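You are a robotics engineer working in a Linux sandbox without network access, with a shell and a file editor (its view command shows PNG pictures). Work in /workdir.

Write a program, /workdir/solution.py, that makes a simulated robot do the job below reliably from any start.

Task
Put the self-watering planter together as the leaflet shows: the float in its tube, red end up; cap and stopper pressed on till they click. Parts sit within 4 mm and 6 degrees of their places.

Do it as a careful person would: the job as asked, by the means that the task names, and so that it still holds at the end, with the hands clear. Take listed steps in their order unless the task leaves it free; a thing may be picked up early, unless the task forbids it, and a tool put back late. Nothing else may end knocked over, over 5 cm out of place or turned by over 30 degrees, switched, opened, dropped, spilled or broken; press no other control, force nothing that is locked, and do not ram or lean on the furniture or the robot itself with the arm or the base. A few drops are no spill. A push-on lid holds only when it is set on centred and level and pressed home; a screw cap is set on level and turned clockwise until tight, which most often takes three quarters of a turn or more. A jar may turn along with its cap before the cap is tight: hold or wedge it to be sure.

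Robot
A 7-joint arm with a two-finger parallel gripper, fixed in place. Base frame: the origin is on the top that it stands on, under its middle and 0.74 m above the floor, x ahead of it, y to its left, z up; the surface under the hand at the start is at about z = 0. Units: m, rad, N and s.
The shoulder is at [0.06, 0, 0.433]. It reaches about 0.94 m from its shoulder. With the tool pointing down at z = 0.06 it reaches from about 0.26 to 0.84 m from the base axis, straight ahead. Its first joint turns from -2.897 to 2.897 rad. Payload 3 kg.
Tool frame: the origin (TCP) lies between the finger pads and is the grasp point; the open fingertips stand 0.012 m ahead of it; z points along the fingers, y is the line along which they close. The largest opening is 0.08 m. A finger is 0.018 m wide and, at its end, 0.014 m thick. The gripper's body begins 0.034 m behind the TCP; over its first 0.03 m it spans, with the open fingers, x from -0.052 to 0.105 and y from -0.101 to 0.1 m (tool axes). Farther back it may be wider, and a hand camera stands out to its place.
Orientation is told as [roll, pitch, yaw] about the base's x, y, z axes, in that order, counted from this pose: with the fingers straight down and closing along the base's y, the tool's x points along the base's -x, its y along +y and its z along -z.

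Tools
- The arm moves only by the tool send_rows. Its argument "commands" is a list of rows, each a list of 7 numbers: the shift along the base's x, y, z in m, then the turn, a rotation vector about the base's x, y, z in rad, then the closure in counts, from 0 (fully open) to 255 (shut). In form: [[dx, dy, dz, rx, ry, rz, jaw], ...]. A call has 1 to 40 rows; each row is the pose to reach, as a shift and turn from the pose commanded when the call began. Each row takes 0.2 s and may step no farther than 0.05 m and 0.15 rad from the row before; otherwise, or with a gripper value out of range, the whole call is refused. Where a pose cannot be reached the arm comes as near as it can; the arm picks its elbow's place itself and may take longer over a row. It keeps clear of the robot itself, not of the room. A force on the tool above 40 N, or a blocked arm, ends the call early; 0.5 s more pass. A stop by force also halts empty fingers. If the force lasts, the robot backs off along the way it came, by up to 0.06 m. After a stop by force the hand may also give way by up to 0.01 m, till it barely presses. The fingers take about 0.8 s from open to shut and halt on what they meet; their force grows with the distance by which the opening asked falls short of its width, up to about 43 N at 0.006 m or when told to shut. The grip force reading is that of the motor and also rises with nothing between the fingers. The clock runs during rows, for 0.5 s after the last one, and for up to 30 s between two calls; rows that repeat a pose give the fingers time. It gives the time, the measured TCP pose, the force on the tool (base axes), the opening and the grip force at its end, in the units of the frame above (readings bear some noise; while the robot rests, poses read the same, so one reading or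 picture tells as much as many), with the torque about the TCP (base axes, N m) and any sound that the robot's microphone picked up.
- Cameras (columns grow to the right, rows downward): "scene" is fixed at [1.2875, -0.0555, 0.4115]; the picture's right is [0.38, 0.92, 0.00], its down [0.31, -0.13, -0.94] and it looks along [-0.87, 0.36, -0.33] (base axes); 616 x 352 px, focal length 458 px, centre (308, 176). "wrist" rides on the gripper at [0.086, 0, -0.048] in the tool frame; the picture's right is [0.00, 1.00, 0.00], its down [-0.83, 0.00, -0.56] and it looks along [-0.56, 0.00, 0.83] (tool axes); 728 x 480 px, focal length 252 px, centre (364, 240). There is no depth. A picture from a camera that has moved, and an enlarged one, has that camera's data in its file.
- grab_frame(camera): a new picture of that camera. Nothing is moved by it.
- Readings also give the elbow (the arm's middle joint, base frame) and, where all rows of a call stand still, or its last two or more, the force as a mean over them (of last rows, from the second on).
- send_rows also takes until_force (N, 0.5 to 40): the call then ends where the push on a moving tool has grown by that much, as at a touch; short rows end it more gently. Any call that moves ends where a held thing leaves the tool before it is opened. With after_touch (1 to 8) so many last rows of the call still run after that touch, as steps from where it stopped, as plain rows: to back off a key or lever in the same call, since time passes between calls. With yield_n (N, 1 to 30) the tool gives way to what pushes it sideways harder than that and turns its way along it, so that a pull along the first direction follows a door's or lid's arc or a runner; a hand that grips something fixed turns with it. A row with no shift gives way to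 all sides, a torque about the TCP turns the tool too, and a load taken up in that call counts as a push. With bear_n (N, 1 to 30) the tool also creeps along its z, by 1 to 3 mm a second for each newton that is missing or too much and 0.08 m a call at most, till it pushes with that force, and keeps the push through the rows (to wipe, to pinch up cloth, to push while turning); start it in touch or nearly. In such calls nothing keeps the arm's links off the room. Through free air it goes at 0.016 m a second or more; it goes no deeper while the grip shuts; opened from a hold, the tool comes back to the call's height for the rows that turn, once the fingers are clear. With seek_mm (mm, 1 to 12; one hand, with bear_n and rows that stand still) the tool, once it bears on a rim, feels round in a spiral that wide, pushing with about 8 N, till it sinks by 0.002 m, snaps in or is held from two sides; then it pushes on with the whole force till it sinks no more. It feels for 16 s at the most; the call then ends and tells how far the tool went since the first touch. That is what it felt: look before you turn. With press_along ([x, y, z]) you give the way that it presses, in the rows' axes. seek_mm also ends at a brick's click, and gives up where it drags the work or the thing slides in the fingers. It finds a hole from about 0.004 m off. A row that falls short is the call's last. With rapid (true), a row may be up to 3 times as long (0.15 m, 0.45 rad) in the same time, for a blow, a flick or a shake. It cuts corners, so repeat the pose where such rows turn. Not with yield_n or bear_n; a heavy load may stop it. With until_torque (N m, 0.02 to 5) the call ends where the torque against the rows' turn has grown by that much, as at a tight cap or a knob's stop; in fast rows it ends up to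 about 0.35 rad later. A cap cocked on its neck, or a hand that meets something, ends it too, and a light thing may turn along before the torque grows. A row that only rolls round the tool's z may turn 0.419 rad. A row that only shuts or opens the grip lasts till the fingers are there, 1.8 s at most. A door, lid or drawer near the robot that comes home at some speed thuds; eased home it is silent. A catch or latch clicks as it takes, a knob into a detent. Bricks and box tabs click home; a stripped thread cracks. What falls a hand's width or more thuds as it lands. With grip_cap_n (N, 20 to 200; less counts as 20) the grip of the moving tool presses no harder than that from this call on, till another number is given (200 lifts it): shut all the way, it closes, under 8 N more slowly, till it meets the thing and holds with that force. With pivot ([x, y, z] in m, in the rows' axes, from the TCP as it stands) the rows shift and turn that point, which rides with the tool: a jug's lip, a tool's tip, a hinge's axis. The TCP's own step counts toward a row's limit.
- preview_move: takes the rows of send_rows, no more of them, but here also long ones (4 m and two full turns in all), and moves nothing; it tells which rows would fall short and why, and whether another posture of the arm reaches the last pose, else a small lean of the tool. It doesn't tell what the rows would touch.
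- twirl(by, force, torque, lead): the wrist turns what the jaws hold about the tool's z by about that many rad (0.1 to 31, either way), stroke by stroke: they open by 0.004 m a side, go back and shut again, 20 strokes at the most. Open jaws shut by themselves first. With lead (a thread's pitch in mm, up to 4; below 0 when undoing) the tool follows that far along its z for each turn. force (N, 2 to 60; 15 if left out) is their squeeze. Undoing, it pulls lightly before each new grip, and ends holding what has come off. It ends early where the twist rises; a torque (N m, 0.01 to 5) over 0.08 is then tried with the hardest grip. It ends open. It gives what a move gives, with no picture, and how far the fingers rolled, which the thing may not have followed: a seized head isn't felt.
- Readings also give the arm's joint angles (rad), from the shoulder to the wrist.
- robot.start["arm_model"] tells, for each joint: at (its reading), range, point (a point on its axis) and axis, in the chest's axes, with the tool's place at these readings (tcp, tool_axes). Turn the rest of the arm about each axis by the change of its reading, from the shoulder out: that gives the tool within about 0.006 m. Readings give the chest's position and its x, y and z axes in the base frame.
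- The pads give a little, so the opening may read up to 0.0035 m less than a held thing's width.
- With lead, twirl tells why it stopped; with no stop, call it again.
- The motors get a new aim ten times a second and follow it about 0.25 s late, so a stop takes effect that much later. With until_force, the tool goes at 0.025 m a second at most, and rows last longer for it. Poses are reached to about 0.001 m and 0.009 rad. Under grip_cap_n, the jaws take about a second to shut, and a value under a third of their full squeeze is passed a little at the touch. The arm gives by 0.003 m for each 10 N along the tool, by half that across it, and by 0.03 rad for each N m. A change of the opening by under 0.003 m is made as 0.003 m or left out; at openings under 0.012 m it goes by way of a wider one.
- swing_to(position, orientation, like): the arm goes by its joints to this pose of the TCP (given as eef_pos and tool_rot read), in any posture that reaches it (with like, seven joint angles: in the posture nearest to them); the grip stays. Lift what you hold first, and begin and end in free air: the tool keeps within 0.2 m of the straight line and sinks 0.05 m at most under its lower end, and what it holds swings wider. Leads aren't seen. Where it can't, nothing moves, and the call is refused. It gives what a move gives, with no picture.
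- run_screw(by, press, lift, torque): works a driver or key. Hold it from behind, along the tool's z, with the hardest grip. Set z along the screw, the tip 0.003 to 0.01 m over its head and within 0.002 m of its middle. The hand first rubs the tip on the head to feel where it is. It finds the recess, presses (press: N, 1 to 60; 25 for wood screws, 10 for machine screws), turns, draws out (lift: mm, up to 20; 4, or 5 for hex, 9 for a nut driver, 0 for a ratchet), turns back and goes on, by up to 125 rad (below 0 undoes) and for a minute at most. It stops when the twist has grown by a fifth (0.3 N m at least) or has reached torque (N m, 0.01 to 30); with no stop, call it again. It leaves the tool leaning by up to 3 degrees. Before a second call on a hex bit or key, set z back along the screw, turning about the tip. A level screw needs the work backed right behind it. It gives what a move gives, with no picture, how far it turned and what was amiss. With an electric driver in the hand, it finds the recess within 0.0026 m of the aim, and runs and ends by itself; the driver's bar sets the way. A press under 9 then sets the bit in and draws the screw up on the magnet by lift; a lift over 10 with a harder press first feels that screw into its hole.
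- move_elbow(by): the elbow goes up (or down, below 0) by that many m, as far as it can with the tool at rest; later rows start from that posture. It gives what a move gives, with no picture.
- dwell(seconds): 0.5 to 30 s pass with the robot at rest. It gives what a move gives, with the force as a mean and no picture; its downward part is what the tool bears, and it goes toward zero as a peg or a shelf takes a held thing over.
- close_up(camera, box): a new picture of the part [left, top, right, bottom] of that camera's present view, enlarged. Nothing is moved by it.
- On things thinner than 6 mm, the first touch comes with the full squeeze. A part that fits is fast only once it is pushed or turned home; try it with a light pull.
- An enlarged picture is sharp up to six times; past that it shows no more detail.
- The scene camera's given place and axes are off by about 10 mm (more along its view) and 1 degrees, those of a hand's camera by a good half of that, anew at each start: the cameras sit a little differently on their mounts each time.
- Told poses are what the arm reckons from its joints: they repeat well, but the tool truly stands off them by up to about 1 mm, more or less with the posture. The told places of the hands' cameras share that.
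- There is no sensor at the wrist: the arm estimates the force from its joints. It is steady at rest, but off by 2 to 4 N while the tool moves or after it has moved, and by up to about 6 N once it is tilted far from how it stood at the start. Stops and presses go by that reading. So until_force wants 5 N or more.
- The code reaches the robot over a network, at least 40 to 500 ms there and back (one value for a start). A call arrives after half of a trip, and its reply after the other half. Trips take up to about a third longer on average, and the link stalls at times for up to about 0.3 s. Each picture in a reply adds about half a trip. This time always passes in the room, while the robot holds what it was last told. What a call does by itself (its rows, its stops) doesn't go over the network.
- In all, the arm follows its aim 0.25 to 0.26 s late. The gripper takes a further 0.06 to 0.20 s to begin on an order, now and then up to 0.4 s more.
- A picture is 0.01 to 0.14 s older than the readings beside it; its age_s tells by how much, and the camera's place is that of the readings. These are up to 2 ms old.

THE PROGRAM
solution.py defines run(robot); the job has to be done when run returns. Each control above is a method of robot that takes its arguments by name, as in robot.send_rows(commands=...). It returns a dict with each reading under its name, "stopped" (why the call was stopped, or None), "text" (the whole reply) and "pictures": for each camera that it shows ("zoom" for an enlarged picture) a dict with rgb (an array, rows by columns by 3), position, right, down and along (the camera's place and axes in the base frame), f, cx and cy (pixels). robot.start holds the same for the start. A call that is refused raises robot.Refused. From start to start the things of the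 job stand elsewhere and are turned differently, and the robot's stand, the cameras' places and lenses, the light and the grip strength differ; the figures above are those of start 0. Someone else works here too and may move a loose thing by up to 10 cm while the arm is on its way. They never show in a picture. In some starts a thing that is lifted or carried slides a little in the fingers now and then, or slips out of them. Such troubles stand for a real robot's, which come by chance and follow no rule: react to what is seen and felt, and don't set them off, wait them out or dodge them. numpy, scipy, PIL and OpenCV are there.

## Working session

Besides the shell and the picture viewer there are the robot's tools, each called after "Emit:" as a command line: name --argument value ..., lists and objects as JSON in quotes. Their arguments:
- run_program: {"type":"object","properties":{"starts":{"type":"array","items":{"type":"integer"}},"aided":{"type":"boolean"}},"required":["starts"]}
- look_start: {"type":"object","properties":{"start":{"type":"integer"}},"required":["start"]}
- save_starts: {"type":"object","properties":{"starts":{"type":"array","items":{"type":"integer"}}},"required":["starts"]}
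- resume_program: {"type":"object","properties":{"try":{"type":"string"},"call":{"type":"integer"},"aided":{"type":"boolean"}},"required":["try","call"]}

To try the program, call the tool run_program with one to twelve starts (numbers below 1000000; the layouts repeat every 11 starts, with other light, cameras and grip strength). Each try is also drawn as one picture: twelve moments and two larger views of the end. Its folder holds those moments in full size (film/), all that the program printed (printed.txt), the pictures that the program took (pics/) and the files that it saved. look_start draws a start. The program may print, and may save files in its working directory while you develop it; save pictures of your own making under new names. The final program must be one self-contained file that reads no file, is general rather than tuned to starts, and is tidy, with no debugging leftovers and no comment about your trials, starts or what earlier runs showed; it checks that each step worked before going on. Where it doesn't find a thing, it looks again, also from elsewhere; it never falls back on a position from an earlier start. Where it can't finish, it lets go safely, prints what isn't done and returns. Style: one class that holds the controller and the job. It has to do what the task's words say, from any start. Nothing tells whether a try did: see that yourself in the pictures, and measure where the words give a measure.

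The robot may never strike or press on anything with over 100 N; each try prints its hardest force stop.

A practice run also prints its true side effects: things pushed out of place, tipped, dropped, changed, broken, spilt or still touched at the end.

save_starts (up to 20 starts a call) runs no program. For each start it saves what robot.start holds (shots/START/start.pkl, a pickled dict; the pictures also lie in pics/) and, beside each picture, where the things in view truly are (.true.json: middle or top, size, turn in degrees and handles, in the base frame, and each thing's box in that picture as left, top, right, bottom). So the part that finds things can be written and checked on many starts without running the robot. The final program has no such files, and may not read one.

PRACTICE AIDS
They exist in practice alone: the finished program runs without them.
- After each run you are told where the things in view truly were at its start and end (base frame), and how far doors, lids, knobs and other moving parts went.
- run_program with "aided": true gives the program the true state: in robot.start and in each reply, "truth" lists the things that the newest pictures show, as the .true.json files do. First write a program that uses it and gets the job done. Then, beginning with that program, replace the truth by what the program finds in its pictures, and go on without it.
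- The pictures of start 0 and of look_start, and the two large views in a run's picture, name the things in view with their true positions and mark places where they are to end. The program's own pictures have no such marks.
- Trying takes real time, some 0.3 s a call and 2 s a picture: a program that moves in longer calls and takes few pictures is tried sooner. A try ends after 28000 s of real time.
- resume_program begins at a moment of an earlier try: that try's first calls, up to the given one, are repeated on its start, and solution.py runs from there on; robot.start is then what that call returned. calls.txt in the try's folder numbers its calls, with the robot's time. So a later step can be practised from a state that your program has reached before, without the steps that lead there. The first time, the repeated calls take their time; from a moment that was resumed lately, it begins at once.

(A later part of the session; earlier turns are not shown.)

```bash
cd /workdir; wc -l src/*.py; cat src/a_geometry.py src/b_parts.py
```

```text
  231 src/a_geometry.py
  145 src/b_parts.py
  326 src/c_vision.py
  684 src/d_job.py
 1386 total
"""Assembles the self-watering planter in the order of its leaflet.

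The wrist camera finds every part by fitting its outline; grasps and paths are
chosen against a model of the hand and of what stands around. Every step is
checked, and repeated from a new look where it did not work.
"""
import itertools
from types import SimpleNamespace

import cv2
import numpy as np
from scipy.spatial import cKDTree
from scipy.spatial.transform import Rotation

UP = np.array([0.0, 0.0, 1.0])


# ---------------------------------------------------------------- geometry

def turn(rotvec):
    return Rotation.from_rotvec(rotvec).as_matrix()


def frame(position=(0, 0, 0), axes=None):
    out = np.eye(4)
    out[:3, 3] = position
    if axes is not None:
        out[:3, :3] = axes
    return out


def upright(x, y, z, yaw=0.0):
    return frame((x, y, z), turn(yaw * UP))


def apply(place, points):
    return np.asarray(points) @ place[:3, :3].T + place[:3, 3]


def local(place, points):
    return (np.asarray(points) - place[:3, 3]) @ place[:3, :3]


def heading(place):
    return np.arctan2(place[1, 0], place[0, 0])


def tilt(place):
    return np.arccos(np.clip(place[2, 2], -1, 1))


def wrap(angle, period=2 * np.pi):
    return (angle + period / 2) % period - period / 2


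def norm(vectors):
    return np.linalg.norm(vectors, axis=-1)


def ramp(value, start, end):
    return np.clip((value - start) / (end - start), 0, 1)


def ring(radius, z, x=0.0, count=36):
    angle = np.arange(count) * 2 * np.pi / count
    return np.stack([x + radius * np.cos(angle), radius * np.sin(angle), np.full(count, z)], 1)


def lathe(*profile):
    return np.vstack([ring(radius, z) for radius, z in profile])


def rounded_rectangle(length, width, radius, z):
    points = ring(radius, z, count=24) @ turn(UP * np.pi / 24).T
    points[:, :2] += np.sign(points[:, :2]) * [length / 2 - radius, width / 2 - radius]
    return points


def box(x, y, z):
    """A box from its three ranges, as [middle, half size]."""
    ranges = np.array([x, y, z], float)
    return np.stack([ranges.mean(1), np.ptp(ranges, axis=1) / 2])


def corners(boxes):
    signs = np.array(list(itertools.product((-1, 1), repeat=3)))
    return (boxes[:, None, 0] + signs * boxes[:, None, 1]).reshape(-1, 3)


def box_skin(block, step=0.005):
    """Points on the faces of a box."""
    lines = [np.linspace(-half, half, int(2 * half / step) + 2) for half in block[1]]
    points = np.stack(np.meshgrid(*lines), -1).reshape(-1, 3)
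    return block[0] + points[(abs(points) > block[1] - 1e-9).any(1)]


def balls(points, radius):
    return np.c_[points, np.full(len(points), radius)]


def round_skin(*profile, step=0.005):
    """Points on the surface that a profile of (radius, z) sweeps."""
    rings = []
    for a, b in itertools.pairwise(np.array(profile, float)):
        for radius, z in np.linspace(a, b, int(norm(b - a) / step) + 2):
            rings.append(ring(radius, z, count=int(2 * np.pi * radius / step) + 1))
    return np.vstack(rings)


# ---------------------------------------------------------------- the robot
# A pose of the hand is (x, y, z, yaw, lean, roll). Its yaw is not wrapped, so it also tells how far the wrist is wound.
# A lean above 0 raises the camera's side of the hand.

SHOULDER = np.array([0.06, 0.0, 0.433])
UPPER_ARM, FOREARM, LINK_RADIUS = 0.327, 0.393, 0.07
WRIST_WIND = (-2.077, 3.648)
SHELF_FRONT, SHELF_LEVEL, WALL = 0.1, 0.58, 0.36
FINGERS_DOWN = np.diag([-1.0, 1.0, -1.0])
MOUNTING_PLATE = box((-0.2, 0.148), (-0.135, 0.2145), (0.066, 0.1))
POLE = box((-0.19, -0.14), (0.147, 0.197), (0.1, 0.7))
ROBOT_SKIN = np.vstack([box_skin(MOUNTING_PLATE, 0.008),
                        round_skin((0.045, 0.1), (0.045, 0.112), (0.025, 0.112), (0.025, 0.7), step=0.012) + POLE[0] * [1, 1, 0],
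                        round_skin((0.13, 0), (0.13, 0.066), step=0.01),
                        round_skin((0.1, 0.1), (0.1, 0.35), (0.13, 0.38), (0.13, 0.55), step=0.02) + SHOULDER * [1, 1, 0]])


def tool_frame(pose):
    return frame(pose[:3], Rotation.from_euler('ZYX', pose[3:]).as_matrix() @ FINGERS_DOWN)


def azimuth(point):
    return np.arctan2(point[1] - SHOULDER[1], point[0] - SHOULDER[0])


def pose_of(tool, yaw=None):
    """The pose of a tool frame, with the yaw nearest to the given one, or else to the middle of the wrist's range."""
    pose = np.r_[tool[:3, 3], Rotation.from_matrix(tool[:3, :3] @ FINGERS_DOWN).as_euler('ZYX')]
    yaw = azimuth(apply(tool, -0.207 * UP)) + np.mean(WRIST_WIND) if yaw is None else yaw
    pose[3] = yaw + wrap(pose[3] - yaw)
    return pose


def shifted(pose, shift):
    return pose + np.r_[shift, 0, 0, 0]


def arm_joints(pose):
    """Where the flange, the wrist and the elbow stand for a pose, with the elbow up."""
    tool = tool_frame(pose)
    flange = apply(tool, -0.207 * UP)
    outward = (flange - SHOULDER) * [1, 1, 0]
    across = outward - (outward @ tool[:3, 2]) * tool[:3, 2]
    wrist = flange - 0.088 * across / norm(across)
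    span = norm(wrist - SHOULDER)
    bend = np.arccos(np.clip((span ** 2 + UPPER_ARM ** 2 - FOREARM ** 2) / (2 * span * UPPER_ARM), -1, 1))
    rise = np.arcsin((wrist - SHOULDER)[2] / span) + bend
    return flange, wrist, SHOULDER + UPPER_ARM * (np.cos(rise) * outward / norm(outward) + np.sin(rise) * UP)


def strain(pose, row):
    """A rough measure of how awkward a pose is for the arm: 0 at ease, above 1 out of bounds.

    row is the frame of the line of work, with y away from the robot: the wall behind it may carry shelves.
    """
    flange, wrist, elbow = arm_joints(pose)
    stretch, wind = norm(wrist - SHOULDER), pose[3] - azimuth(flange)
    past_pole = abs(azimuth(wrist) - 0.1 * np.sign(azimuth(wrist)))
    links = local(row, np.vstack([flange, np.linspace(wrist, elbow, 5)])) + LINK_RADIUS
    shelved = np.maximum(np.minimum(links[:, 1] - SHELF_FRONT, links[:, 2] - SHELF_LEVEL), links[:, 1] - WALL).max()
    return max(0, (stretch - 0.66) / 0.054, (0.27 - stretch) / 0.06, (past_pole - 1.75) / 0.35, 1 + shelved / 0.02,
               (WRIST_WIND[0] + 0.5 - wind) / 0.55, (wind - WRIST_WIND[1] + 0.5) / 0.55)


def finger_boxes(gap):
    half = gap / 2
    sections = [(0.009, 0.0, 0.015, -0.0095, 0.012), (0.0105, 0.002, 0.020, -0.021, -0.0095),
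                (0.0105, 0.005, 0.026, -0.034, -0.021)]
    return np.array([box((-x, x), sorted((side * (half + inner), side * (half + outer))), (back, front))
                     for x, inner, outer, back, front in sections for side in (-1, 1)])


def hand_bodies(gap, camera):
    """The hand as (frame, boxes) in the tool's frame."""
    housing = [box((-0.021, 0.021), (-0.102, 0.102), (-0.05, -0.034)),
               box((-0.026, 0.026), (-0.102, 0.102), (-0.07, -0.05)),
               box((-0.032, 0.032), (-0.102, 0.102), (-0.105, -0.07)),
               box((-0.053, -0.02), (-0.017, 0.017), (-0.085, -0.043)),
               box((-0.045, 0.045), (-0.088, 0.045), (-0.15, -0.105)),
               box((-0.06, 0.06), (-0.06, 0.06), (-0.27, -0.15))]
    return [(np.eye(4), np.vstack([finger_boxes(gap), housing])),
            (camera, np.array([box((-0.017, 0.017), (-0.017, 0.017), (-0.03, 0.002))])),
            (frame((0.06, 0, -0.08), turn([0, -0.58, 0])), np.array([box((-0.04, 0.04), (-0.012, 0.012), (-0.01, 0.01))]))]


def clearance(pose, bodies, obstacles, enough=0.02):
    """The least distance of bodies that ride on the tool from the table and from obstacles (x, y, z, radius)."""
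    tool, least = tool_frame(pose), enough
    for place, boxes in bodies:
        ends = corners(boxes)
        least = min(least, apply(tool @ place, ends)[:, 2].min())
        points = local(tool @ place, obstacles[:, :3])
        near = ((points > ends.min(0) - 2 * enough) & (points < ends.max(0) + 2 * enough)).all(1)
        if near.any():
            beyond = abs(points[near, None] - boxes[:, 0]) - boxes[:, 1]
            distance = norm(np.maximum(beyond, 0)) + np.minimum(beyond.max(-1), 0)
            least = min(least, (distance.min(1) - obstacles[near, 3]).min())
    return least


def spread(poses, step, angle):
    """The poses along straight legs through the given ones, the first left out."""
    out = []
    for a, b in itertools.pairwise(poses):
        count = np.ceil(max(norm(b[:3] - a[:3]) / step, abs(b[3:] - a[3:]).sum() / angle, 1))
        out.extend(np.linspace(a, b, int(count) + 1)[1:])
    return out


def sweep(start, goal):
    """Poses that lead from one pose to another round the robot's column."""
    ends = np.array([[azimuth(pose), norm((pose - np.r_[SHOULDER, 0, 0, 0])[:2]), *pose[2:]] for pose in (start, goal)])
    count = int(max(abs(ends[1] - ends[0]) / [0.3, 9, 9, 0.9, 9, 9])) + 2
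    return [np.r_[SHOULDER[:2] + radius * np.array([np.cos(angle), np.sin(angle)]), rest]
            for angle, radius, *rest in np.linspace(*ends, count)]


def eased(pose, straighten):
    """A pose like this one at an easy distance from the robot, where the hand can turn freely."""
    outward = pose[:2] - SHOULDER[:2]
    radius = np.clip(norm(outward), 0.36, 0.6)
    return np.r_[SHOULDER[:2] + outward * radius / norm(outward), pose[2:4], pose[4:] * (not straighten)]


# ---------------------------------------------------------------- the parts
# A part's own frame has its origin under the middle of its foot.

BASKET_HOLES = (0.056, -0.056)
GAUGE_HOLE = 0.108
RACK = box((-0.113, -0.01), (-0.065, -0.025), (0.009, 0.035))
TUBE_SOCKET = np.array([-0.09, -0.045, 0.009])


def shape(name, solids, holes=(), symmetry=0.0, sunk=False):
    """How a part looks: convex solids with their colours, and the rims of holes through the first of them.

    symmetry is the turn about z after which it looks the same (0: round); walls hide the near edges of a sunk one.
    """
    points = np.vstack([solid for solid, _ in solids])
    return SimpleNamespace(name=name, solids=solids, holes=holes, symmetry=symmetry, sunk=sunk, colour=solids[0][1],
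                           size=np.ptp(solids[0][0], axis=0), middle=points[:, 2].max() / 2 * UP)


def part(looks, skin, seated=None, **handling):
    """skin: points on its surface; seated: how it looks once it is built in.

    handling: the support that makes a find sure, the width between the pads, the level of the fingertips over its foot, and the leans of the hand, the best first.
    """
    low, high = skin.min(0), skin.max(0)
    return SimpleNamespace(**vars(looks), skin=skin, bounds=np.array([[low + high, high - low]]) / 2,
                           seated=seated or looks, **handling)


def make_parts():
    gentle = (0.0, -0.12, 0.12, -0.22, 0.22, -0.32, 0.32, -0.42, 0.42, 0.55, -0.5, 0.68)
    walls = box_skin(box((-0.135, 0.135), (-0.05, 0.05), (0.02, 0.07)), 0.004)
    walls = np.vstack([walls[(abs(walls[:, :2]) > [0.134, 0.049]).any(1)], walls * [0.963, 0.9, 1]])
    walls = walls[(abs(walls[:, :2]) > [0.129, 0.044]).any(1) & (walls[:, 2] > 0.03)]
    trough = part(shape('trough', [(np.vstack([rounded_rectangle(0.264, 0.097, 0.011, 0.001),
                                               rounded_rectangle(0.2698, 0.098, 0.011, 0.0685),
                                               rounded_rectangle(0.267, 0.095, 0.01, 0.07)]), 'teal')],
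                        symmetry=np.pi), walls, sure=0.6)

    board_top = box_skin(box((-0.135, 0.135), (-0.08, 0.08), (0.009, 0.009)), 0.008)
    board = part(shape('board', [(np.vstack([rounded_rectangle(0.27, 0.16, 0.001, z) for z in (0, 0.009)]), 'wood')],
                       symmetry=np.pi),
                 np.vstack([board_top, box_skin(RACK)]), sure=0.5)

    plate = [(np.vstack([rounded_rectangle(0.2553, 0.0853, 0.007, z) for z in (0, 0.005)]), 'clay'),
             (lathe((0.0152, 0.005), (0.0152, 0.024)), 'clay')]
    bores = list(zip((*BASKET_HOLES, GAUGE_HOLE), (0.025, 0.025, 0.0123)))
    holes = [(ring(radius, 0, x), ring(radius, 0.005, x)) for x, radius in bores]
    top = box_skin(box((-0.128, 0.128), (-0.043, 0.043), (0.005, 0.005)))
    for x, radius in bores:
        top = top[norm(top[:, :2] - [x, 0]) > radius]
    deck = part(shape('deck', plate, holes, 2 * np.pi),
                np.vstack([top, round_skin((0.0152, 0.005), (0.0152, 0.024), (0.011, 0.024))]),
                shape('deck', plate, holes, 2 * np.pi, sunk=True), sure=0.72, width=0.0304, tips=0.0075, leans=gentle)

    head = (lathe((0.0143, 0.009), (0.0153, 0.01), (0.0153, 0.0228), (0.0141, 0.024)), 'blue')
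    stopper = part(shape('stopper', [head, (lathe((0.0096, 0), (0.0096, 0.009)), 'blue')]),
                   round_skin((0.0096, 0), (0.0153, 0.009), (0.0153, 0.024), (0, 0.024)), shape('stopper', [head]),
                   sure=0.7, width=0.0306, tips=0.0105, leans=gentle)

    collar = (lathe((0.0155, 0.053), (0.0155, 0.057)), 'smoke')
    tube = part(shape('tube', [collar, (lathe((0.01125, 0), (0.01125, 0.104)), 'clear')]),
                np.vstack([round_skin((0.01125, 0), (0.01125, 0.104)), ring(0.0155, 0.057)]),
                shape('tube', [collar, (lathe((0.01125, 0.057), (0.01125, 0.104)), 'clear')]),
                sure=0.62, width=0.0225, tips=0.079, leans=gentle)

    knob = (lathe((0.005, 0.0685), (0.006, 0.0695), (0.006, 0.086), (0.0045, 0.088)), 'red')
    float_ = part(shape('float', [knob, (lathe((0.002, 0.036), (0.002, 0.0685)), 'red'),
                                  (lathe((0.007, 0), (0.007, 0.035)), 'clear')]),
                  round_skin((0.007, 0), (0.007, 0.036), (0.002, 0.038), (0.002, 0.066), (0.006, 0.0685),
                             (0.006, 0.088), (0, 0.088)),
                  shape('float', [(knob[0], 'pink')]), sure=0.5, width=0.012, tips=0.072, leans=gentle)

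    cap = part(shape('cap', [(lathe((0.015, 0), (0.015, 0.013), (0.014, 0.014)), 'green')]),
               round_skin((0.015, 0), (0.015, 0.014), (0, 0.014)), sure=0.7, width=0.03, tips=0.003, leans=gentle)

    rim = (lathe((0.029, 0.035), (0.029, 0.046)), 'black')
    basket = part(shape('basket', [rim, (lathe((0.0188, 0), (0.0223, 0.035)), 'black')]),
                  round_skin((0.0188, 0), (0.0223, 0.035), (0.029, 0.035), (0.029, 0.046), (0.021, 0.046)),
                  shape('basket', [rim]), sure=0.72, width=0.058, tips=0.038, leans=gentle)

    leaves = [(np.reshape(rim_mm, (-1, 3)) / 1000, 'green') for rim_mm in (
        (-1, 0, 79, 8, 8, 85, 12, 15, 86, 6, 23, 92.5, 0, 33, 94, -5.5, 24, 92, -10.5, 13, 91, -10, 6, 85),
        (0, -1, 79, -9, -8, 84.5, -10.5, -14, 88, -6, -24, 90, 0, -33, 91, 5, -24, 90, 10, -15, 88, 11, -7, 84))]
    crown = ((0.0186, 0.042), (0.0182, 0.051), (0.0165, 0.053))
    seedling = part(shape('seedling', [(lathe((0.0134, 0), (0.0144, 0.001), *crown), 'soil')] + leaves, symmetry=np.pi),
                    np.vstack([round_skin((0.0144, 0), *crown, (0.002, 0.053), (0.002, 0.078)),
                               *(np.linspace(leaf, leaf.mean(0), 3).reshape(-1, 3) - 0.002 * UP for leaf, _ in leaves)]),
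                    shape('seedling', [(lathe(*crown), 'soil')] + leaves, symmetry=np.pi),
                    sure=0.55, width=0.0365, tips=0.04, leans=(0.55, 0.62, 0.5, 0.7, 0.8))
    return trough, board, deck, stopper, tube, float_, cap, basket, seedling


TROUGH, BOARD, DECK, STOPPER, TUBE, FLOAT, CAP, BASKET, SEEDLING = make_parts()


def displacement(kind, before, after):
    """How far a part has moved, a turn that doesn't show left aside."""
    ends = corners(kind.bounds) * (1 if kind.symmetry else UP)
    flips = (0, np.pi) if kind.symmetry == np.pi else (0,)
    return min(norm(apply(before, ends) - apply(after @ upright(0, 0, 0, flip), ends)).max() for flip in flips)


def laid(kind, angle):
    """A part on the ground, turned about its y, with its middle over the origin."""
    axes = turn([0, angle, 0])
    return frame(np.r_[-(axes @ kind.skin.mean(0))[:2], -(kind.skin @ axes[2]).min()], axes)


def on_side(kind, side=1):
    return min((laid(kind, side * angle) for angle in np.arange(1.2, 1.9, 0.02)),
               key=lambda place: apply(place, kind.skin.mean(0))[2])


def standing(looks):
    """The ways in which a part may stand, as far as its first solid tells them apart."""
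    oblong = looks.size[0] > 1.2 * looks.size[1]
    return [upright(0, 0, 0, yaw) for yaw in (np.arange(24) * np.pi / 24 if oblong else [0])]


def fallen(kind):
    """The other ways in which a part may come to lie, by their kind: on its side and upside down."""
    if kind is DECK:
        return []
    side = on_side(kind)
    sides = [[upright(0, 0, 0, yaw) @ side for yaw in half + np.arange(12) * np.pi / 12] for half in (0, np.pi)]
    return sides + [[laid(kind, np.pi)]] * (kind in (STOPPER, BASKET))


def grips(kind, place, ground):
    """(rank, tool frame, the part's frame) of each way to have a part between the pads."""
    spins, leans = np.arange(48) * np.pi / 24, list(enumerate(kind.leans))
    if tilt(place) > 0.3:
        leans = [(4 * abs(wrap(lean)), lean) for lean in np.arange(-3.1, 3.15, 0.1)]
        if tilt(place) < 2.8:
            spins = np.arctan2(place[2, 1], place[2, 0]) + np.array([0, np.pi])
    for (rank, lean), spin in itertools.product(leans, spins):
        height = kind.tips + max(0.012 * np.cos(lean) + 0.009 * abs(np.sin(lean)), 0.006)
        spun = place @ upright(0, 0, 0, spin)
        tool = spun @ tool_frame(np.array([0.003 * (kind is SEEDLING) * np.sin(lean), 0, height, 0, lean, 0]))
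        tool[2, 3] += max(0, ground + 0.002 - apply(tool, corners(finger_boxes(kind.width)[:2]))[:, 2].min())
        if tool[2, 2] < -0.6:
            yield rank, tool, place if kind.symmetry else spun
```

```bash
cd /workdir; cat src/d_job.py | head -420
```

```text
# ---------------------------------------------------------------- the job

POSE_SCALE = np.array([1, 1, 1, 0.15, 0.15, 0.15])
LEAST_RELEASE_COST = 1.0


def thing(kind):
    """place is where it was last known to be; carrier is what it is built into."""
    return SimpleNamespace(part=kind, place=None, carrier=None, missing=True)


def seat(kind, carrier, offset, depth=0.0, drop=(0, 0), clicks=False, rest=np.eye(4)):
    """Where a part goes in its carrier's frame, how deep it goes in, and from how far above it may be let go.

    Without a carrier it is a place on the table, where the part is to lie as rest tells.
    """
    return SimpleNamespace(part=kind, carrier=carrier, offset=frame(offset), depth=depth, drop=drop, clicks=clicks,
                           rest=rest, filled=None)


def seat_place(target, spin=0.0):
    place = target.offset @ upright(0, 0, 0, spin) @ target.rest
    return target.carrier.place @ place if target.carrier else place


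class PlanterAssembler:
    def __init__(self, robot):
        self.robot = robot
        self.reading = robot.start
        self.pose = self.measured_pose(None)
        self.jaw = 0.0
        self.clicked = False
        picture = robot.start['pictures']['wrist']
        self.gains = colour_cast(picture['rgb'])
        self.mount = np.eye(4)
        self.camera = np.linalg.inv(tool_frame(self.pose)) @ make_view(picture, 1, self.mount).told
        self.things = [thing(kind) for kind in (TROUGH, DECK, STOPPER, CAP, FLOAT, BOARD, TUBE,
                                                BASKET, BASKET, SEEDLING, SEEDLING)]
        self.trough, self.deck, self.stopper, self.cap, self.float, self.board, self.tube = self.things[:7]
        self.clutter = np.zeros((0, 3))
        self.row = np.eye(4)
        self.bumps = []
        self.lowest = 0.0
        self.held = None
        self.grasp = None

    # ------------------------------------------------------------ moving

    def measured_pose(self, yaw):
        return pose_of(tool_frame(np.r_[self.reading['eef_pos'], self.reading['tool_rot'][::-1]]), yaw)

    def rows_to(self, poses):
        start, rows, before = tool_frame(self.pose), [], np.zeros(3)
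        for tool in map(tool_frame, poses):
            rotvec = Rotation.from_matrix(tool[:3, :3] @ start[:3, :3].T).as_rotvec()
            laps = [rotvec * (1 + lap * 2 * np.pi / (norm(rotvec) + 1e-9)) for lap in (0, -1, 1)]
            before = min(laps, key=lambda option: norm(option - before))
            rows.append([float(value) for value in (*(tool[:3, 3] - start[:3, 3]), *before, self.jaw)])
        return rows

    def send(self, poses, **options):
        """One call of rows; True where the hand got to the last pose, with its load if it had one."""
        self.reading = self.robot.send_rows(commands=self.rows_to(poses), **options)
        self.clicked |= any(sound in str(self.reading.get('heard')) for sound in ('snap', 'click'))
        reached = self.measured_pose(self.pose[3])
        arrived = not self.reading['stopped'] and norm((reached - poses[-1]) * POSE_SCALE) < 0.008
        self.pose = np.array(poses[-1]) if arrived and 'bear_n' not in options else reached
        if self.held and self.reading['finger_gap'] < 0.5 * self.held.part.width:
            self.held.place, self.held.missing, self.held = self.load_place(), True, None
            return False
        return arrived

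    def move(self, poses, step=0.04, **options):
        """Goes through the poses, halting briefly at corners; False where it was stopped."""
        legs = [self.pose, *poses]
        rows = []
        for index, (a, b) in enumerate(itertools.pairwise(legs)):
            rows += spread([a, b], step, 0.12)
            ahead = (legs[index + 2] - b)[:3] if index + 2 < len(legs) else (a - b)[:3]
            if ahead @ (b - a)[:3] < 0.7 * norm(ahead) * norm((b - a)[:3]):
                rows.append(b)
        while rows:
            count = min(40, int((np.cumsum(abs(np.diff([self.pose, *rows], axis=0))[:, 3:].sum(1)) < 2.8).sum()))
            if not self.send(rows[:count], **options):
                return False
            rows = rows[count:]
        return True

    def follow(self, route):
        """Takes a route through free air; where the arm meets something, it backs off and shuns that place."""
        path, load = spread([self.pose, *route], 0.01, 0.05), self.held
        if self.move(route, 0.02 if load else 0.045):
            return True
        if self.reading['stopped'] and self.held is load:
            index = int(np.argmin(norm((path - self.pose) * POSE_SCALE)))
            self.bumps.append(path[min(index + 2, len(path) - 1)])
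            self.move([path[max(index - 6, 0)]], 0.02)
        return False

    def grip(self, opening):
        self.jaw = float(255 * (1 - min(opening, 0.08) / 0.08))
        self.send([self.pose])

    def in_reach(self, poses):
        try:
            return not self.robot.preview_move(commands=self.rows_to(poses)).get('would fall short')
        except self.robot.Refused:
            return False

    def load_place(self):
        return tool_frame(self.pose) @ self.grasp

    # ------------------------------------------------------------ planning

    def strain(self, pose):
        return strain(pose, self.row) + 2 * any(norm((pose - bump) * POSE_SCALE) < 0.04 for bump in self.bumps)

    def obstacles(self, without=None, near=None):
        points = np.vstack([ROBOT_SKIN] + [apply(item.place, item.part.skin) for item in self.things
                                           if not item.missing and item is not without and item is not self.held])
        points = np.vstack([balls(points, 0.0), balls(self.clutter, 0.015)])
        return points if near is None else points[norm(points[:, :3] - near[:3]) < 0.33]

    def bodies(self, opening, load=None):
        """load: (part, its frame in the tool's) of what the hand carries."""
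        return hand_bodies(opening, self.camera) + ([(load[1], load[0].bounds)] if load else [])

    def ground(self, point):
        """The level of what lies under a point."""
        tops = [(self.board, BOARD.bounds[0], 0.009), (self.board, RACK, 0.035)]
        tops += [(self.deck, DECK.bounds[0], 0.063)] * bool(self.deck.carrier)
        return max([0.0] + [level for item, (middle, half), level in tops
                            if not item.missing and (abs(local(item.place, point[:3]) - middle) < half)[:2].all()])

    def routes(self, start, goal, opening, load=None, without=None):
        """Ways between two poses, up, round and down, that keep clear of everything."""
        obstacles, hand, loaded = self.obstacles(without), self.bodies(opening), self.bodies(opening, load)
        base, bound = max(start[2], goal[2], self.lowest), max(1, self.strain(start) + 0.1)
        for detour, straighten in ((False, False), (True, False), (True, True)):
            for height in np.arange(base, max(base, 0.4) + 0.01, 0.015 if load else 0.03):
                ends = [np.r_[pose[:2], height, pose[3:]] for pose in (start, goal)]
                middle = sweep(*(eased(end, straighten) for end in ends)) if detour else sweep(*ends)[1:-1]
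                level = [ends[0], *middle, ends[1]]
                if (all(self.strain(pose) < bound and clearance(pose, loaded, obstacles) > 0.012
                        for pose in [ends[0], *spread(level, 0.02, 0.15)])
                        and all(clearance(pose, hand, obstacles) > -0.001
                                for leg in ([start, ends[0]], [goal, ends[1]]) for pose in spread(leg, 0.025, 1))):
                    yield [*level, goal]
                    break

    def route_to(self, goal, then=()):
        """A way to a pose after which the arm can also follow the poses in then, or None."""
        routes = self.routes(self.pose, goal, self.reading['finger_gap'], self.held and (self.held.part, self.grasp))
        return next((route for route in routes if self.in_reach([*route, *then])), None)

    def approaches(self, pose, bodies, obstacles):
        """(clearance, direction) of the better of two ways to leave a pose: straight up, or back along the fingers."""
        least = clearance(pose, bodies, obstacles, 0.012)
        if least < 0.001:
            return least, UP
        ways = []
        for way in (UP, -tool_frame(pose)[:3, 2]):
            ways.append((min(least, *(clearance(shifted(pose, way * distance), bodies, obstacles, 0.012)
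                                      for distance in (0.012, 0.028, 0.045, 0.07))), way))
            if ways[-1][0] > least - 0.001:
                break
        return max(ways, key=lambda entry: entry[0])

    def holds(self, item):
        """The ways to take a thing, each with a cost."""
        kind, found = item.part, []
        obstacles, others = (self.obstacles(without, item.place[:3, 3]) for without in (None, item))
        for rank, tool, place in grips(kind, item.place, self.ground(apply(item.place, kind.tips * UP))):
            pose = pose_of(tool)
            for spare in (0.018, 0.009) if self.strain(pose) < 1 else ():
                bodies = self.bodies(kind.width + spare)
                room, way = self.approaches(pose, bodies, obstacles)
                if room > 0.001:
                    room = clearance(pose, bodies, others, 0.012)
                    cost = (0.15 * rank + 3 * self.strain(pose) ** 2 + 30 * (0.018 - spare) + 0.012 / (room + 0.001)
                            + 0.1 * abs(pose[3] - self.pose[3]))
                    found.append(SimpleNamespace(pose=pose, way=way, hover=shifted(pose, 0.055 * way), release=None,
                                                 grasp=np.linalg.inv(tool) @ place, opening=kind.width + spare, cost=cost))
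                    if room > 0.008:
                        break
        return found

    def releases(self, item, grasp, target, yaw):
        """The ways to put a thing that is held so into its seat, the cheapest first; yaw is the hand's before."""
        kind, found = item.part, []
        obstacles, bodies = self.obstacles(item, seat_place(target)[:3, 3]), self.bodies(kind.width + 0.007)
        for spin in np.arange(0, 2 * np.pi - 0.01, target.carrier and kind.symmetry or np.pi / 24):
            home = pose_of(seat_place(target, spin) @ np.linalg.inv(grasp))
            if self.strain(home) > 1 or abs(home[4:]).max() > 1.2 or not target.carrier and clearance(
                    shifted(home, 0.02 * UP), [(grasp, kind.bounds)], obstacles) < 0.012:
                continue
            for drop in np.linspace(target.drop[0], target.drop[1], min(int(np.ptp(target.drop) / 0.003), 6) + 1):
                pose = shifted(home, drop * UP)
                room = clearance(pose, bodies, obstacles, 0.012)
                if room > 0.0015:
                    own = balls(apply(tool_frame(pose) @ grasp, kind.skin), -0.003)
                    free, way = self.approaches(pose, bodies, np.vstack([obstacles, own]))
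                    if free > 0.001:
                        cost = (3 * self.strain(pose) ** 2 + 0.012 / (room + 0.001) + 100 * (drop - target.drop[0])
                                + 0.25 * abs(pose[3] - yaw))
                        found.append(SimpleNamespace(pose=pose, way=way, spin=spin, drop=drop, cost=cost,
                                                     hover=shifted(home, (target.depth + 0.025) * UP)))
                        break
        return sorted(found, key=lambda release: release.cost)

    def way_out(self, item, pose, grasp):
        """Poses that lift a grasped thing, out from under the robot's plate if need be; or None."""
        if item.part is not DECK:
            return [shifted(pose, 0.035 * UP)]
        obstacles, loaded = self.obstacles(item, pose), self.bodies(item.part.width, (item.part, grasp))
        raised = shifted(pose, 0.014 * UP)
        if norm(self.trough.place[:2, 3] - pose[:2]) < 0.1:
            return [shifted(pose, 0.05 * UP)]
        for reach, angle in itertools.product(np.arange(0, 0.13, 0.015), np.arange(12) * np.pi / 6):
            out = shifted(raised, reach * turn(angle * UP)[:, 0])
            lift = [raised, out, shifted(out, 0.085 * UP)]
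            if all(self.strain(step) < 1 and clearance(step, loaded, obstacles) > room
                   for leg, room in ((lift[1:], 0.008), (lift[:2], 0.001)) for step in spread(leg, 0.015, 1)):
                return lift
        return None

    def plan(self, item, target):
        """The cheapest hold with which the arm can take a thing to its seat, with the way there; or None."""
        holds, known, tries = self.holds(item), {}, 0
        while holds and tries < 30:
            hold = min(holds, key=lambda option: option.cost)
            if hold.release is None:
                key = tuple(hold.grasp[:3].round(3).flat)
                if key not in known:
                    known[key] = self.releases(item, hold.grasp, target, hold.pose[3])
                if known[key]:
                    hold.release = known[key][0]
                    hold.cost += hold.release.cost - LEAST_RELEASE_COST
                    continue
            else:
                tries += 1
                if self.complete(item, hold):
                    return hold
                for other in holds:
                    other.cost += 1.5 * (norm((other.pose - hold.pose)[3:5] * [1, 2]) < 0.3)
            holds = [other for other in holds if other is not hold]
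        return None

    def complete(self, item, hold):
        """Finds the ways to a hold and from there to its release; False where the arm can't follow any."""
        hold.lift = self.way_out(item, hold.pose, hold.grasp)
        if hold.lift:
            onward = self.routes(hold.lift[-1], hold.release.hover, item.part.width, (item.part, hold.grasp), item)
            for hold.route, carry in zip(self.routes(self.pose, hold.hover, hold.opening), itertools.cycle(onward)):
                if self.in_reach([*hold.route, hold.pose, *hold.lift, *carry, hold.release.pose]):
                    return True
        return False

    def free_seats(self, item, place):
        """Places on the bare table before the row where a thing can be put down, upright or else on its side."""
        around = cKDTree(self.obstacles(item)[:, :2])
        middle = local(self.row, self.trough.place[:3, 3])[0]
        points = [apply(self.row, [middle + along, -0.19, 0]) for along in np.arange(-0.3, 0.31, 0.075)]
        points = [point for point in points if around.query(point[:2])[0] > 0.09]
        points.sort(key=lambda point: abs(norm((point - SHOULDER)[:2]) - 0.47))
        rests = [np.eye(4)] if tilt(place) < 2.3 else [on_side(item.part, side) for side in (1, -1)]
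        return [seat(item.part, None, point, drop=(0, 0.009), rest=rest) for point in points[:2] for rest in rests]

    # ------------------------------------------------------------ looking

    def look(self, around=None):
        """A picture of the wrist camera, enlarged to the given points if there are any."""
        tool = tool_frame(self.pose)
        if around is None:
            picture = self.robot.grab_frame(camera='wrist')['pictures']['wrist']
        else:
            whole = self.robot.start['pictures']['wrist']
            size = np.array(whole['rgb'].shape[1::-1])
            pixels = project(SimpleNamespace(eye=tool @ self.camera @ self.mount, f=whole['f'], centre=size / 2), around)
            low, high = np.clip(pixels.min(0) - 25, 0, size - 120), np.clip(pixels.max(0) + 25, 120, size)
            picture = self.robot.close_up(camera='wrist', box=[int(edge) for edge in (*low, *high)])['pictures']['zoom']
        return screened(make_view(picture, self.gains, self.mount),
                        [(tool, finger_boxes(self.reading['finger_gap'])), (np.eye(4), [MOUNTING_PLATE, POLE])])

    def hover_over(self, point, distance, yaw=None, lean=0.4):
        """Brings the camera to look at a point from about that far; that lean of the hand looks straight down."""
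        sight = self.camera[:3, :3] @ np.array([0, -0.2, 0.98])
        obstacles, options = self.obstacles(), []
        bodies = self.bodies(0.08, self.held and (self.held.part, self.grasp))
        for angles in itertools.product(np.arange(24) * np.pi / 12, (0.4, 0.2, 0.0, -0.2, -0.4, 0.6)):
            tool = tool_frame(np.array([0, 0, 0, *angles, 0]))
            tool[:3, 3] = point[:3] - apply(tool, self.camera[:3, 3] + distance * sight)
            tool[2, 3] = max(tool[2, 3], self.lowest)
            pose = pose_of(tool)
            if self.strain(pose) < 0.8 and clearance(pose, bodies, obstacles, 0.04) > 0.03:
                turning = 0.25 * abs(pose[3] - self.pose[3]) if yaw is None else abs(wrap(pose[3] - yaw))
                options.append((2 * abs(pose[4] - lean) + self.strain(pose) + turning, pose))
        routes = (self.route_to(pose) for _, pose in sorted(options, key=lambda option: option[0])[:12])
        route = next(filter(None, routes), None)
        return route is not None and self.follow(route)

    def candidates(self, view, item, near, radius, rests=None):
        """(support, place) of what resembles a thing in a view and is no other thing, the best first."""
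        kind = item.part
        ground = self.ground if kind.size[0] < 0.1 else lambda point: 0.0
        others = [other.place[:3, 3] for other in self.things
                  if other is not item and other.part is kind and not other.missing]
        return [(quality, settled(view, kind, place, ground(place[:3, 3])) if rests is None else place)
                for quality, place in detect(view, kind, rests or standing(kind), near, radius, ground)
                if all(norm(other - place[:3, 3]) > 0.025 for other in others)]

    def adopt(self, view, item, near, radius):
        """Searches a view for a standing thing that isn't where it was, or hasn't been seen yet."""
        for quality, place in self.candidates(view, item, near, radius)[:1]:
            if quality > item.part.sure:
                item.place, item.missing = place, False
                return True
        return False

    def confirm(self, view, item):
        """Refines a loose thing's place; False where the view doesn't show it there."""
        spin = 0.1 if item.part.symmetry or tilt(item.place) > 0.5 else 0
        place = align([view], item.part, item.place, (0.005, 0.005, 0, 0, 0, spin))
        seen = support(view, item.part, place) > 0.6 * item.part.sure
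        if seen and item.part not in (TROUGH, BOARD):
            item.place = place
        return seen

    def refresh(self, view):
        """Brings the places of the loose things in a view up to date; returns the ids of those that it shows."""
        shown = []
        for item in self.things:
            if item.place is None or item.carrier or item is self.held or item.part in (TROUGH, BOARD):
                continue
            if norm(item.place[:3, 3] - view.eye[:3, 3]) < 0.45 and outline(view, item.part, item.place).share > 0.4:
                if not item.missing and self.confirm(view, item):
                    shown.append(id(item))
                elif item.missing or contrast(view, item.part, item.place)[0] < 0.1:
                    if item.part is not TUBE and self.adopt(view, item, item.place[:3, 3], 0.13):
                        shown.append(id(item))
        return shown

    def stations(self):
        """Points of the table to look at: along the line of work that the scene camera shows, then all in reach."""
        picture = self.robot.grab_frame(camera='scene')['pictures']['scene']
        view = make_view(picture, colour_cast(picture['rgb']), np.eye(4))
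        troughs = detect(view, TROUGH, standing(TROUGH), SHOULDER, 0.8)
        trough = troughs[0][1] if troughs else upright(*self.pose[:2], 0, azimuth(self.pose) + np.pi / 2)
        boards = [found for side in (-0.3, 0.3)
                  for found in detect(view, BOARD, standing(BOARD), apply(trough, [side, 0, 0]), 0.12)]
        quality, board = max(boards, key=lambda found: found[0], default=(0, None))
        self.set_row(board if quality > BOARD.sure else trough, 0.02)
        along = self.row[:3, 0] * np.sign(self.row[:3, 0] @ (trough[:3, 3] - SHOULDER))
        yield from (trough[:3, 3] * [1, 1, 0] + side * along for side in (0, -0.3, 0.3))
        grid = [SHOULDER * [1, 1, 0] + turn(angle * UP)[:, 0] * radius
                for angle in np.arange(-2.2, 2.3, 0.55) for radius in (0.38, 0.65)]
        yield from sorted(grid, key=lambda point: norm(point - trough[:3, 3]))[:9]

    def set_row(self, place, margin=0.0):
        place = upright(*place[:2, 3], 0, heading(place) + np.pi * (local(place, SHOULDER)[1] > 0))
        self.row = place @ frame((0, -margin, 0))

    def survey(self):
        """Finds all things and what stands around them, and calibrates the camera on the way."""
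        self.grip(0.08)
        pairs, views = [], []
        for count, point in enumerate(self.stations(), 1):
            self.lowest = 0.3
            if self.hover_over(point, 0.42):
                first = self.look()
                aside = [shifted(self.pose, side * tool_frame(self.pose)[:3, 1]) for side in (0.04, -0.04)]
                self.follow([min(aside, key=lambda pose: self.strain(pose) + local(self.row, pose[:3])[1])])
                pairs.append((first, self.look()))
                views += pairs[-1]
                self.study(views, first)
            self.lowest = 0.0
            if count < 3:
                continue
            self.clutter = self.unexplained(pairs)
            if count == 3 or not any(item.missing for item in self.things):
                point = point if self.board.missing else self.board.place[:3, 3]
                for yaw in (1.6, 3.1):
                    if self.hover_over(point, 0.3, azimuth(point) + yaw):
                        views.append(self.look())
                        self.study(views, views[-1])
                self.clutter = self.unexplained(pairs)
            if not any(item.missing for item in self.things):
                return

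    def study(self, views, view):
        """Looks for the things still missing in a new view, and fits the camera's mount to all that is known."""
        for item in self.things:
            if item.missing and item.part not in (BOARD, TUBE):
                self.adopt(view, item, view.eye[:3, 3], 0.35)
        if self.board.missing and not self.float.missing and self.adopt(view, self.board, self.float.place[:3, 3], 0.15):
            self.board.place = min((self.board.place @ upright(0, 0, 0, flip) for flip in (0, np.pi)),
                                   key=lambda place: norm(apply(place, RACK[0]) - self.float.place[:3, 3]))
        if not self.board.missing:
            self.set_row(self.board.place)
            if self.tube.missing:
                self.adopt(view, self.tube, apply(self.board.place, TUBE_SOCKET), 0.015)
        known = [(item, [other for other in views if norm(other.eye[:3, 3] - item.place[:3, 3]) < 0.55] or [view])
                 for item in self.things if not item.missing]
        for item, near in known:
            if item.part not in (TROUGH, BOARD, DECK):
                level = self.ground(item.place[:3, 3])
                item.place = settled(near[-1], item.part, item.place, min(level, 0.009))
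        sightings = [entry for entry in known if entry[0].part in (DECK, STOPPER, CAP, BASKET) or len(known) < 5]
        if sightings:
            self.mount = calibrate(sightings, self.mount)
        for other in views:
            other.eye = other.told @ self.mount
        for item, near in known:
            item.place = align(near, item.part, item.place, (0.01, 0.01, 0, 0, 0, 0.05 * bool(item.part.symmetry)), 0.008)

    def unexplained(self, pairs):
        """The raised points in pairs of views that belong to no known thing, each with a column down to the table."""
        points = np.vstack([np.zeros((0, 3))] + [raised_points(*pair) for pair in pairs])
```

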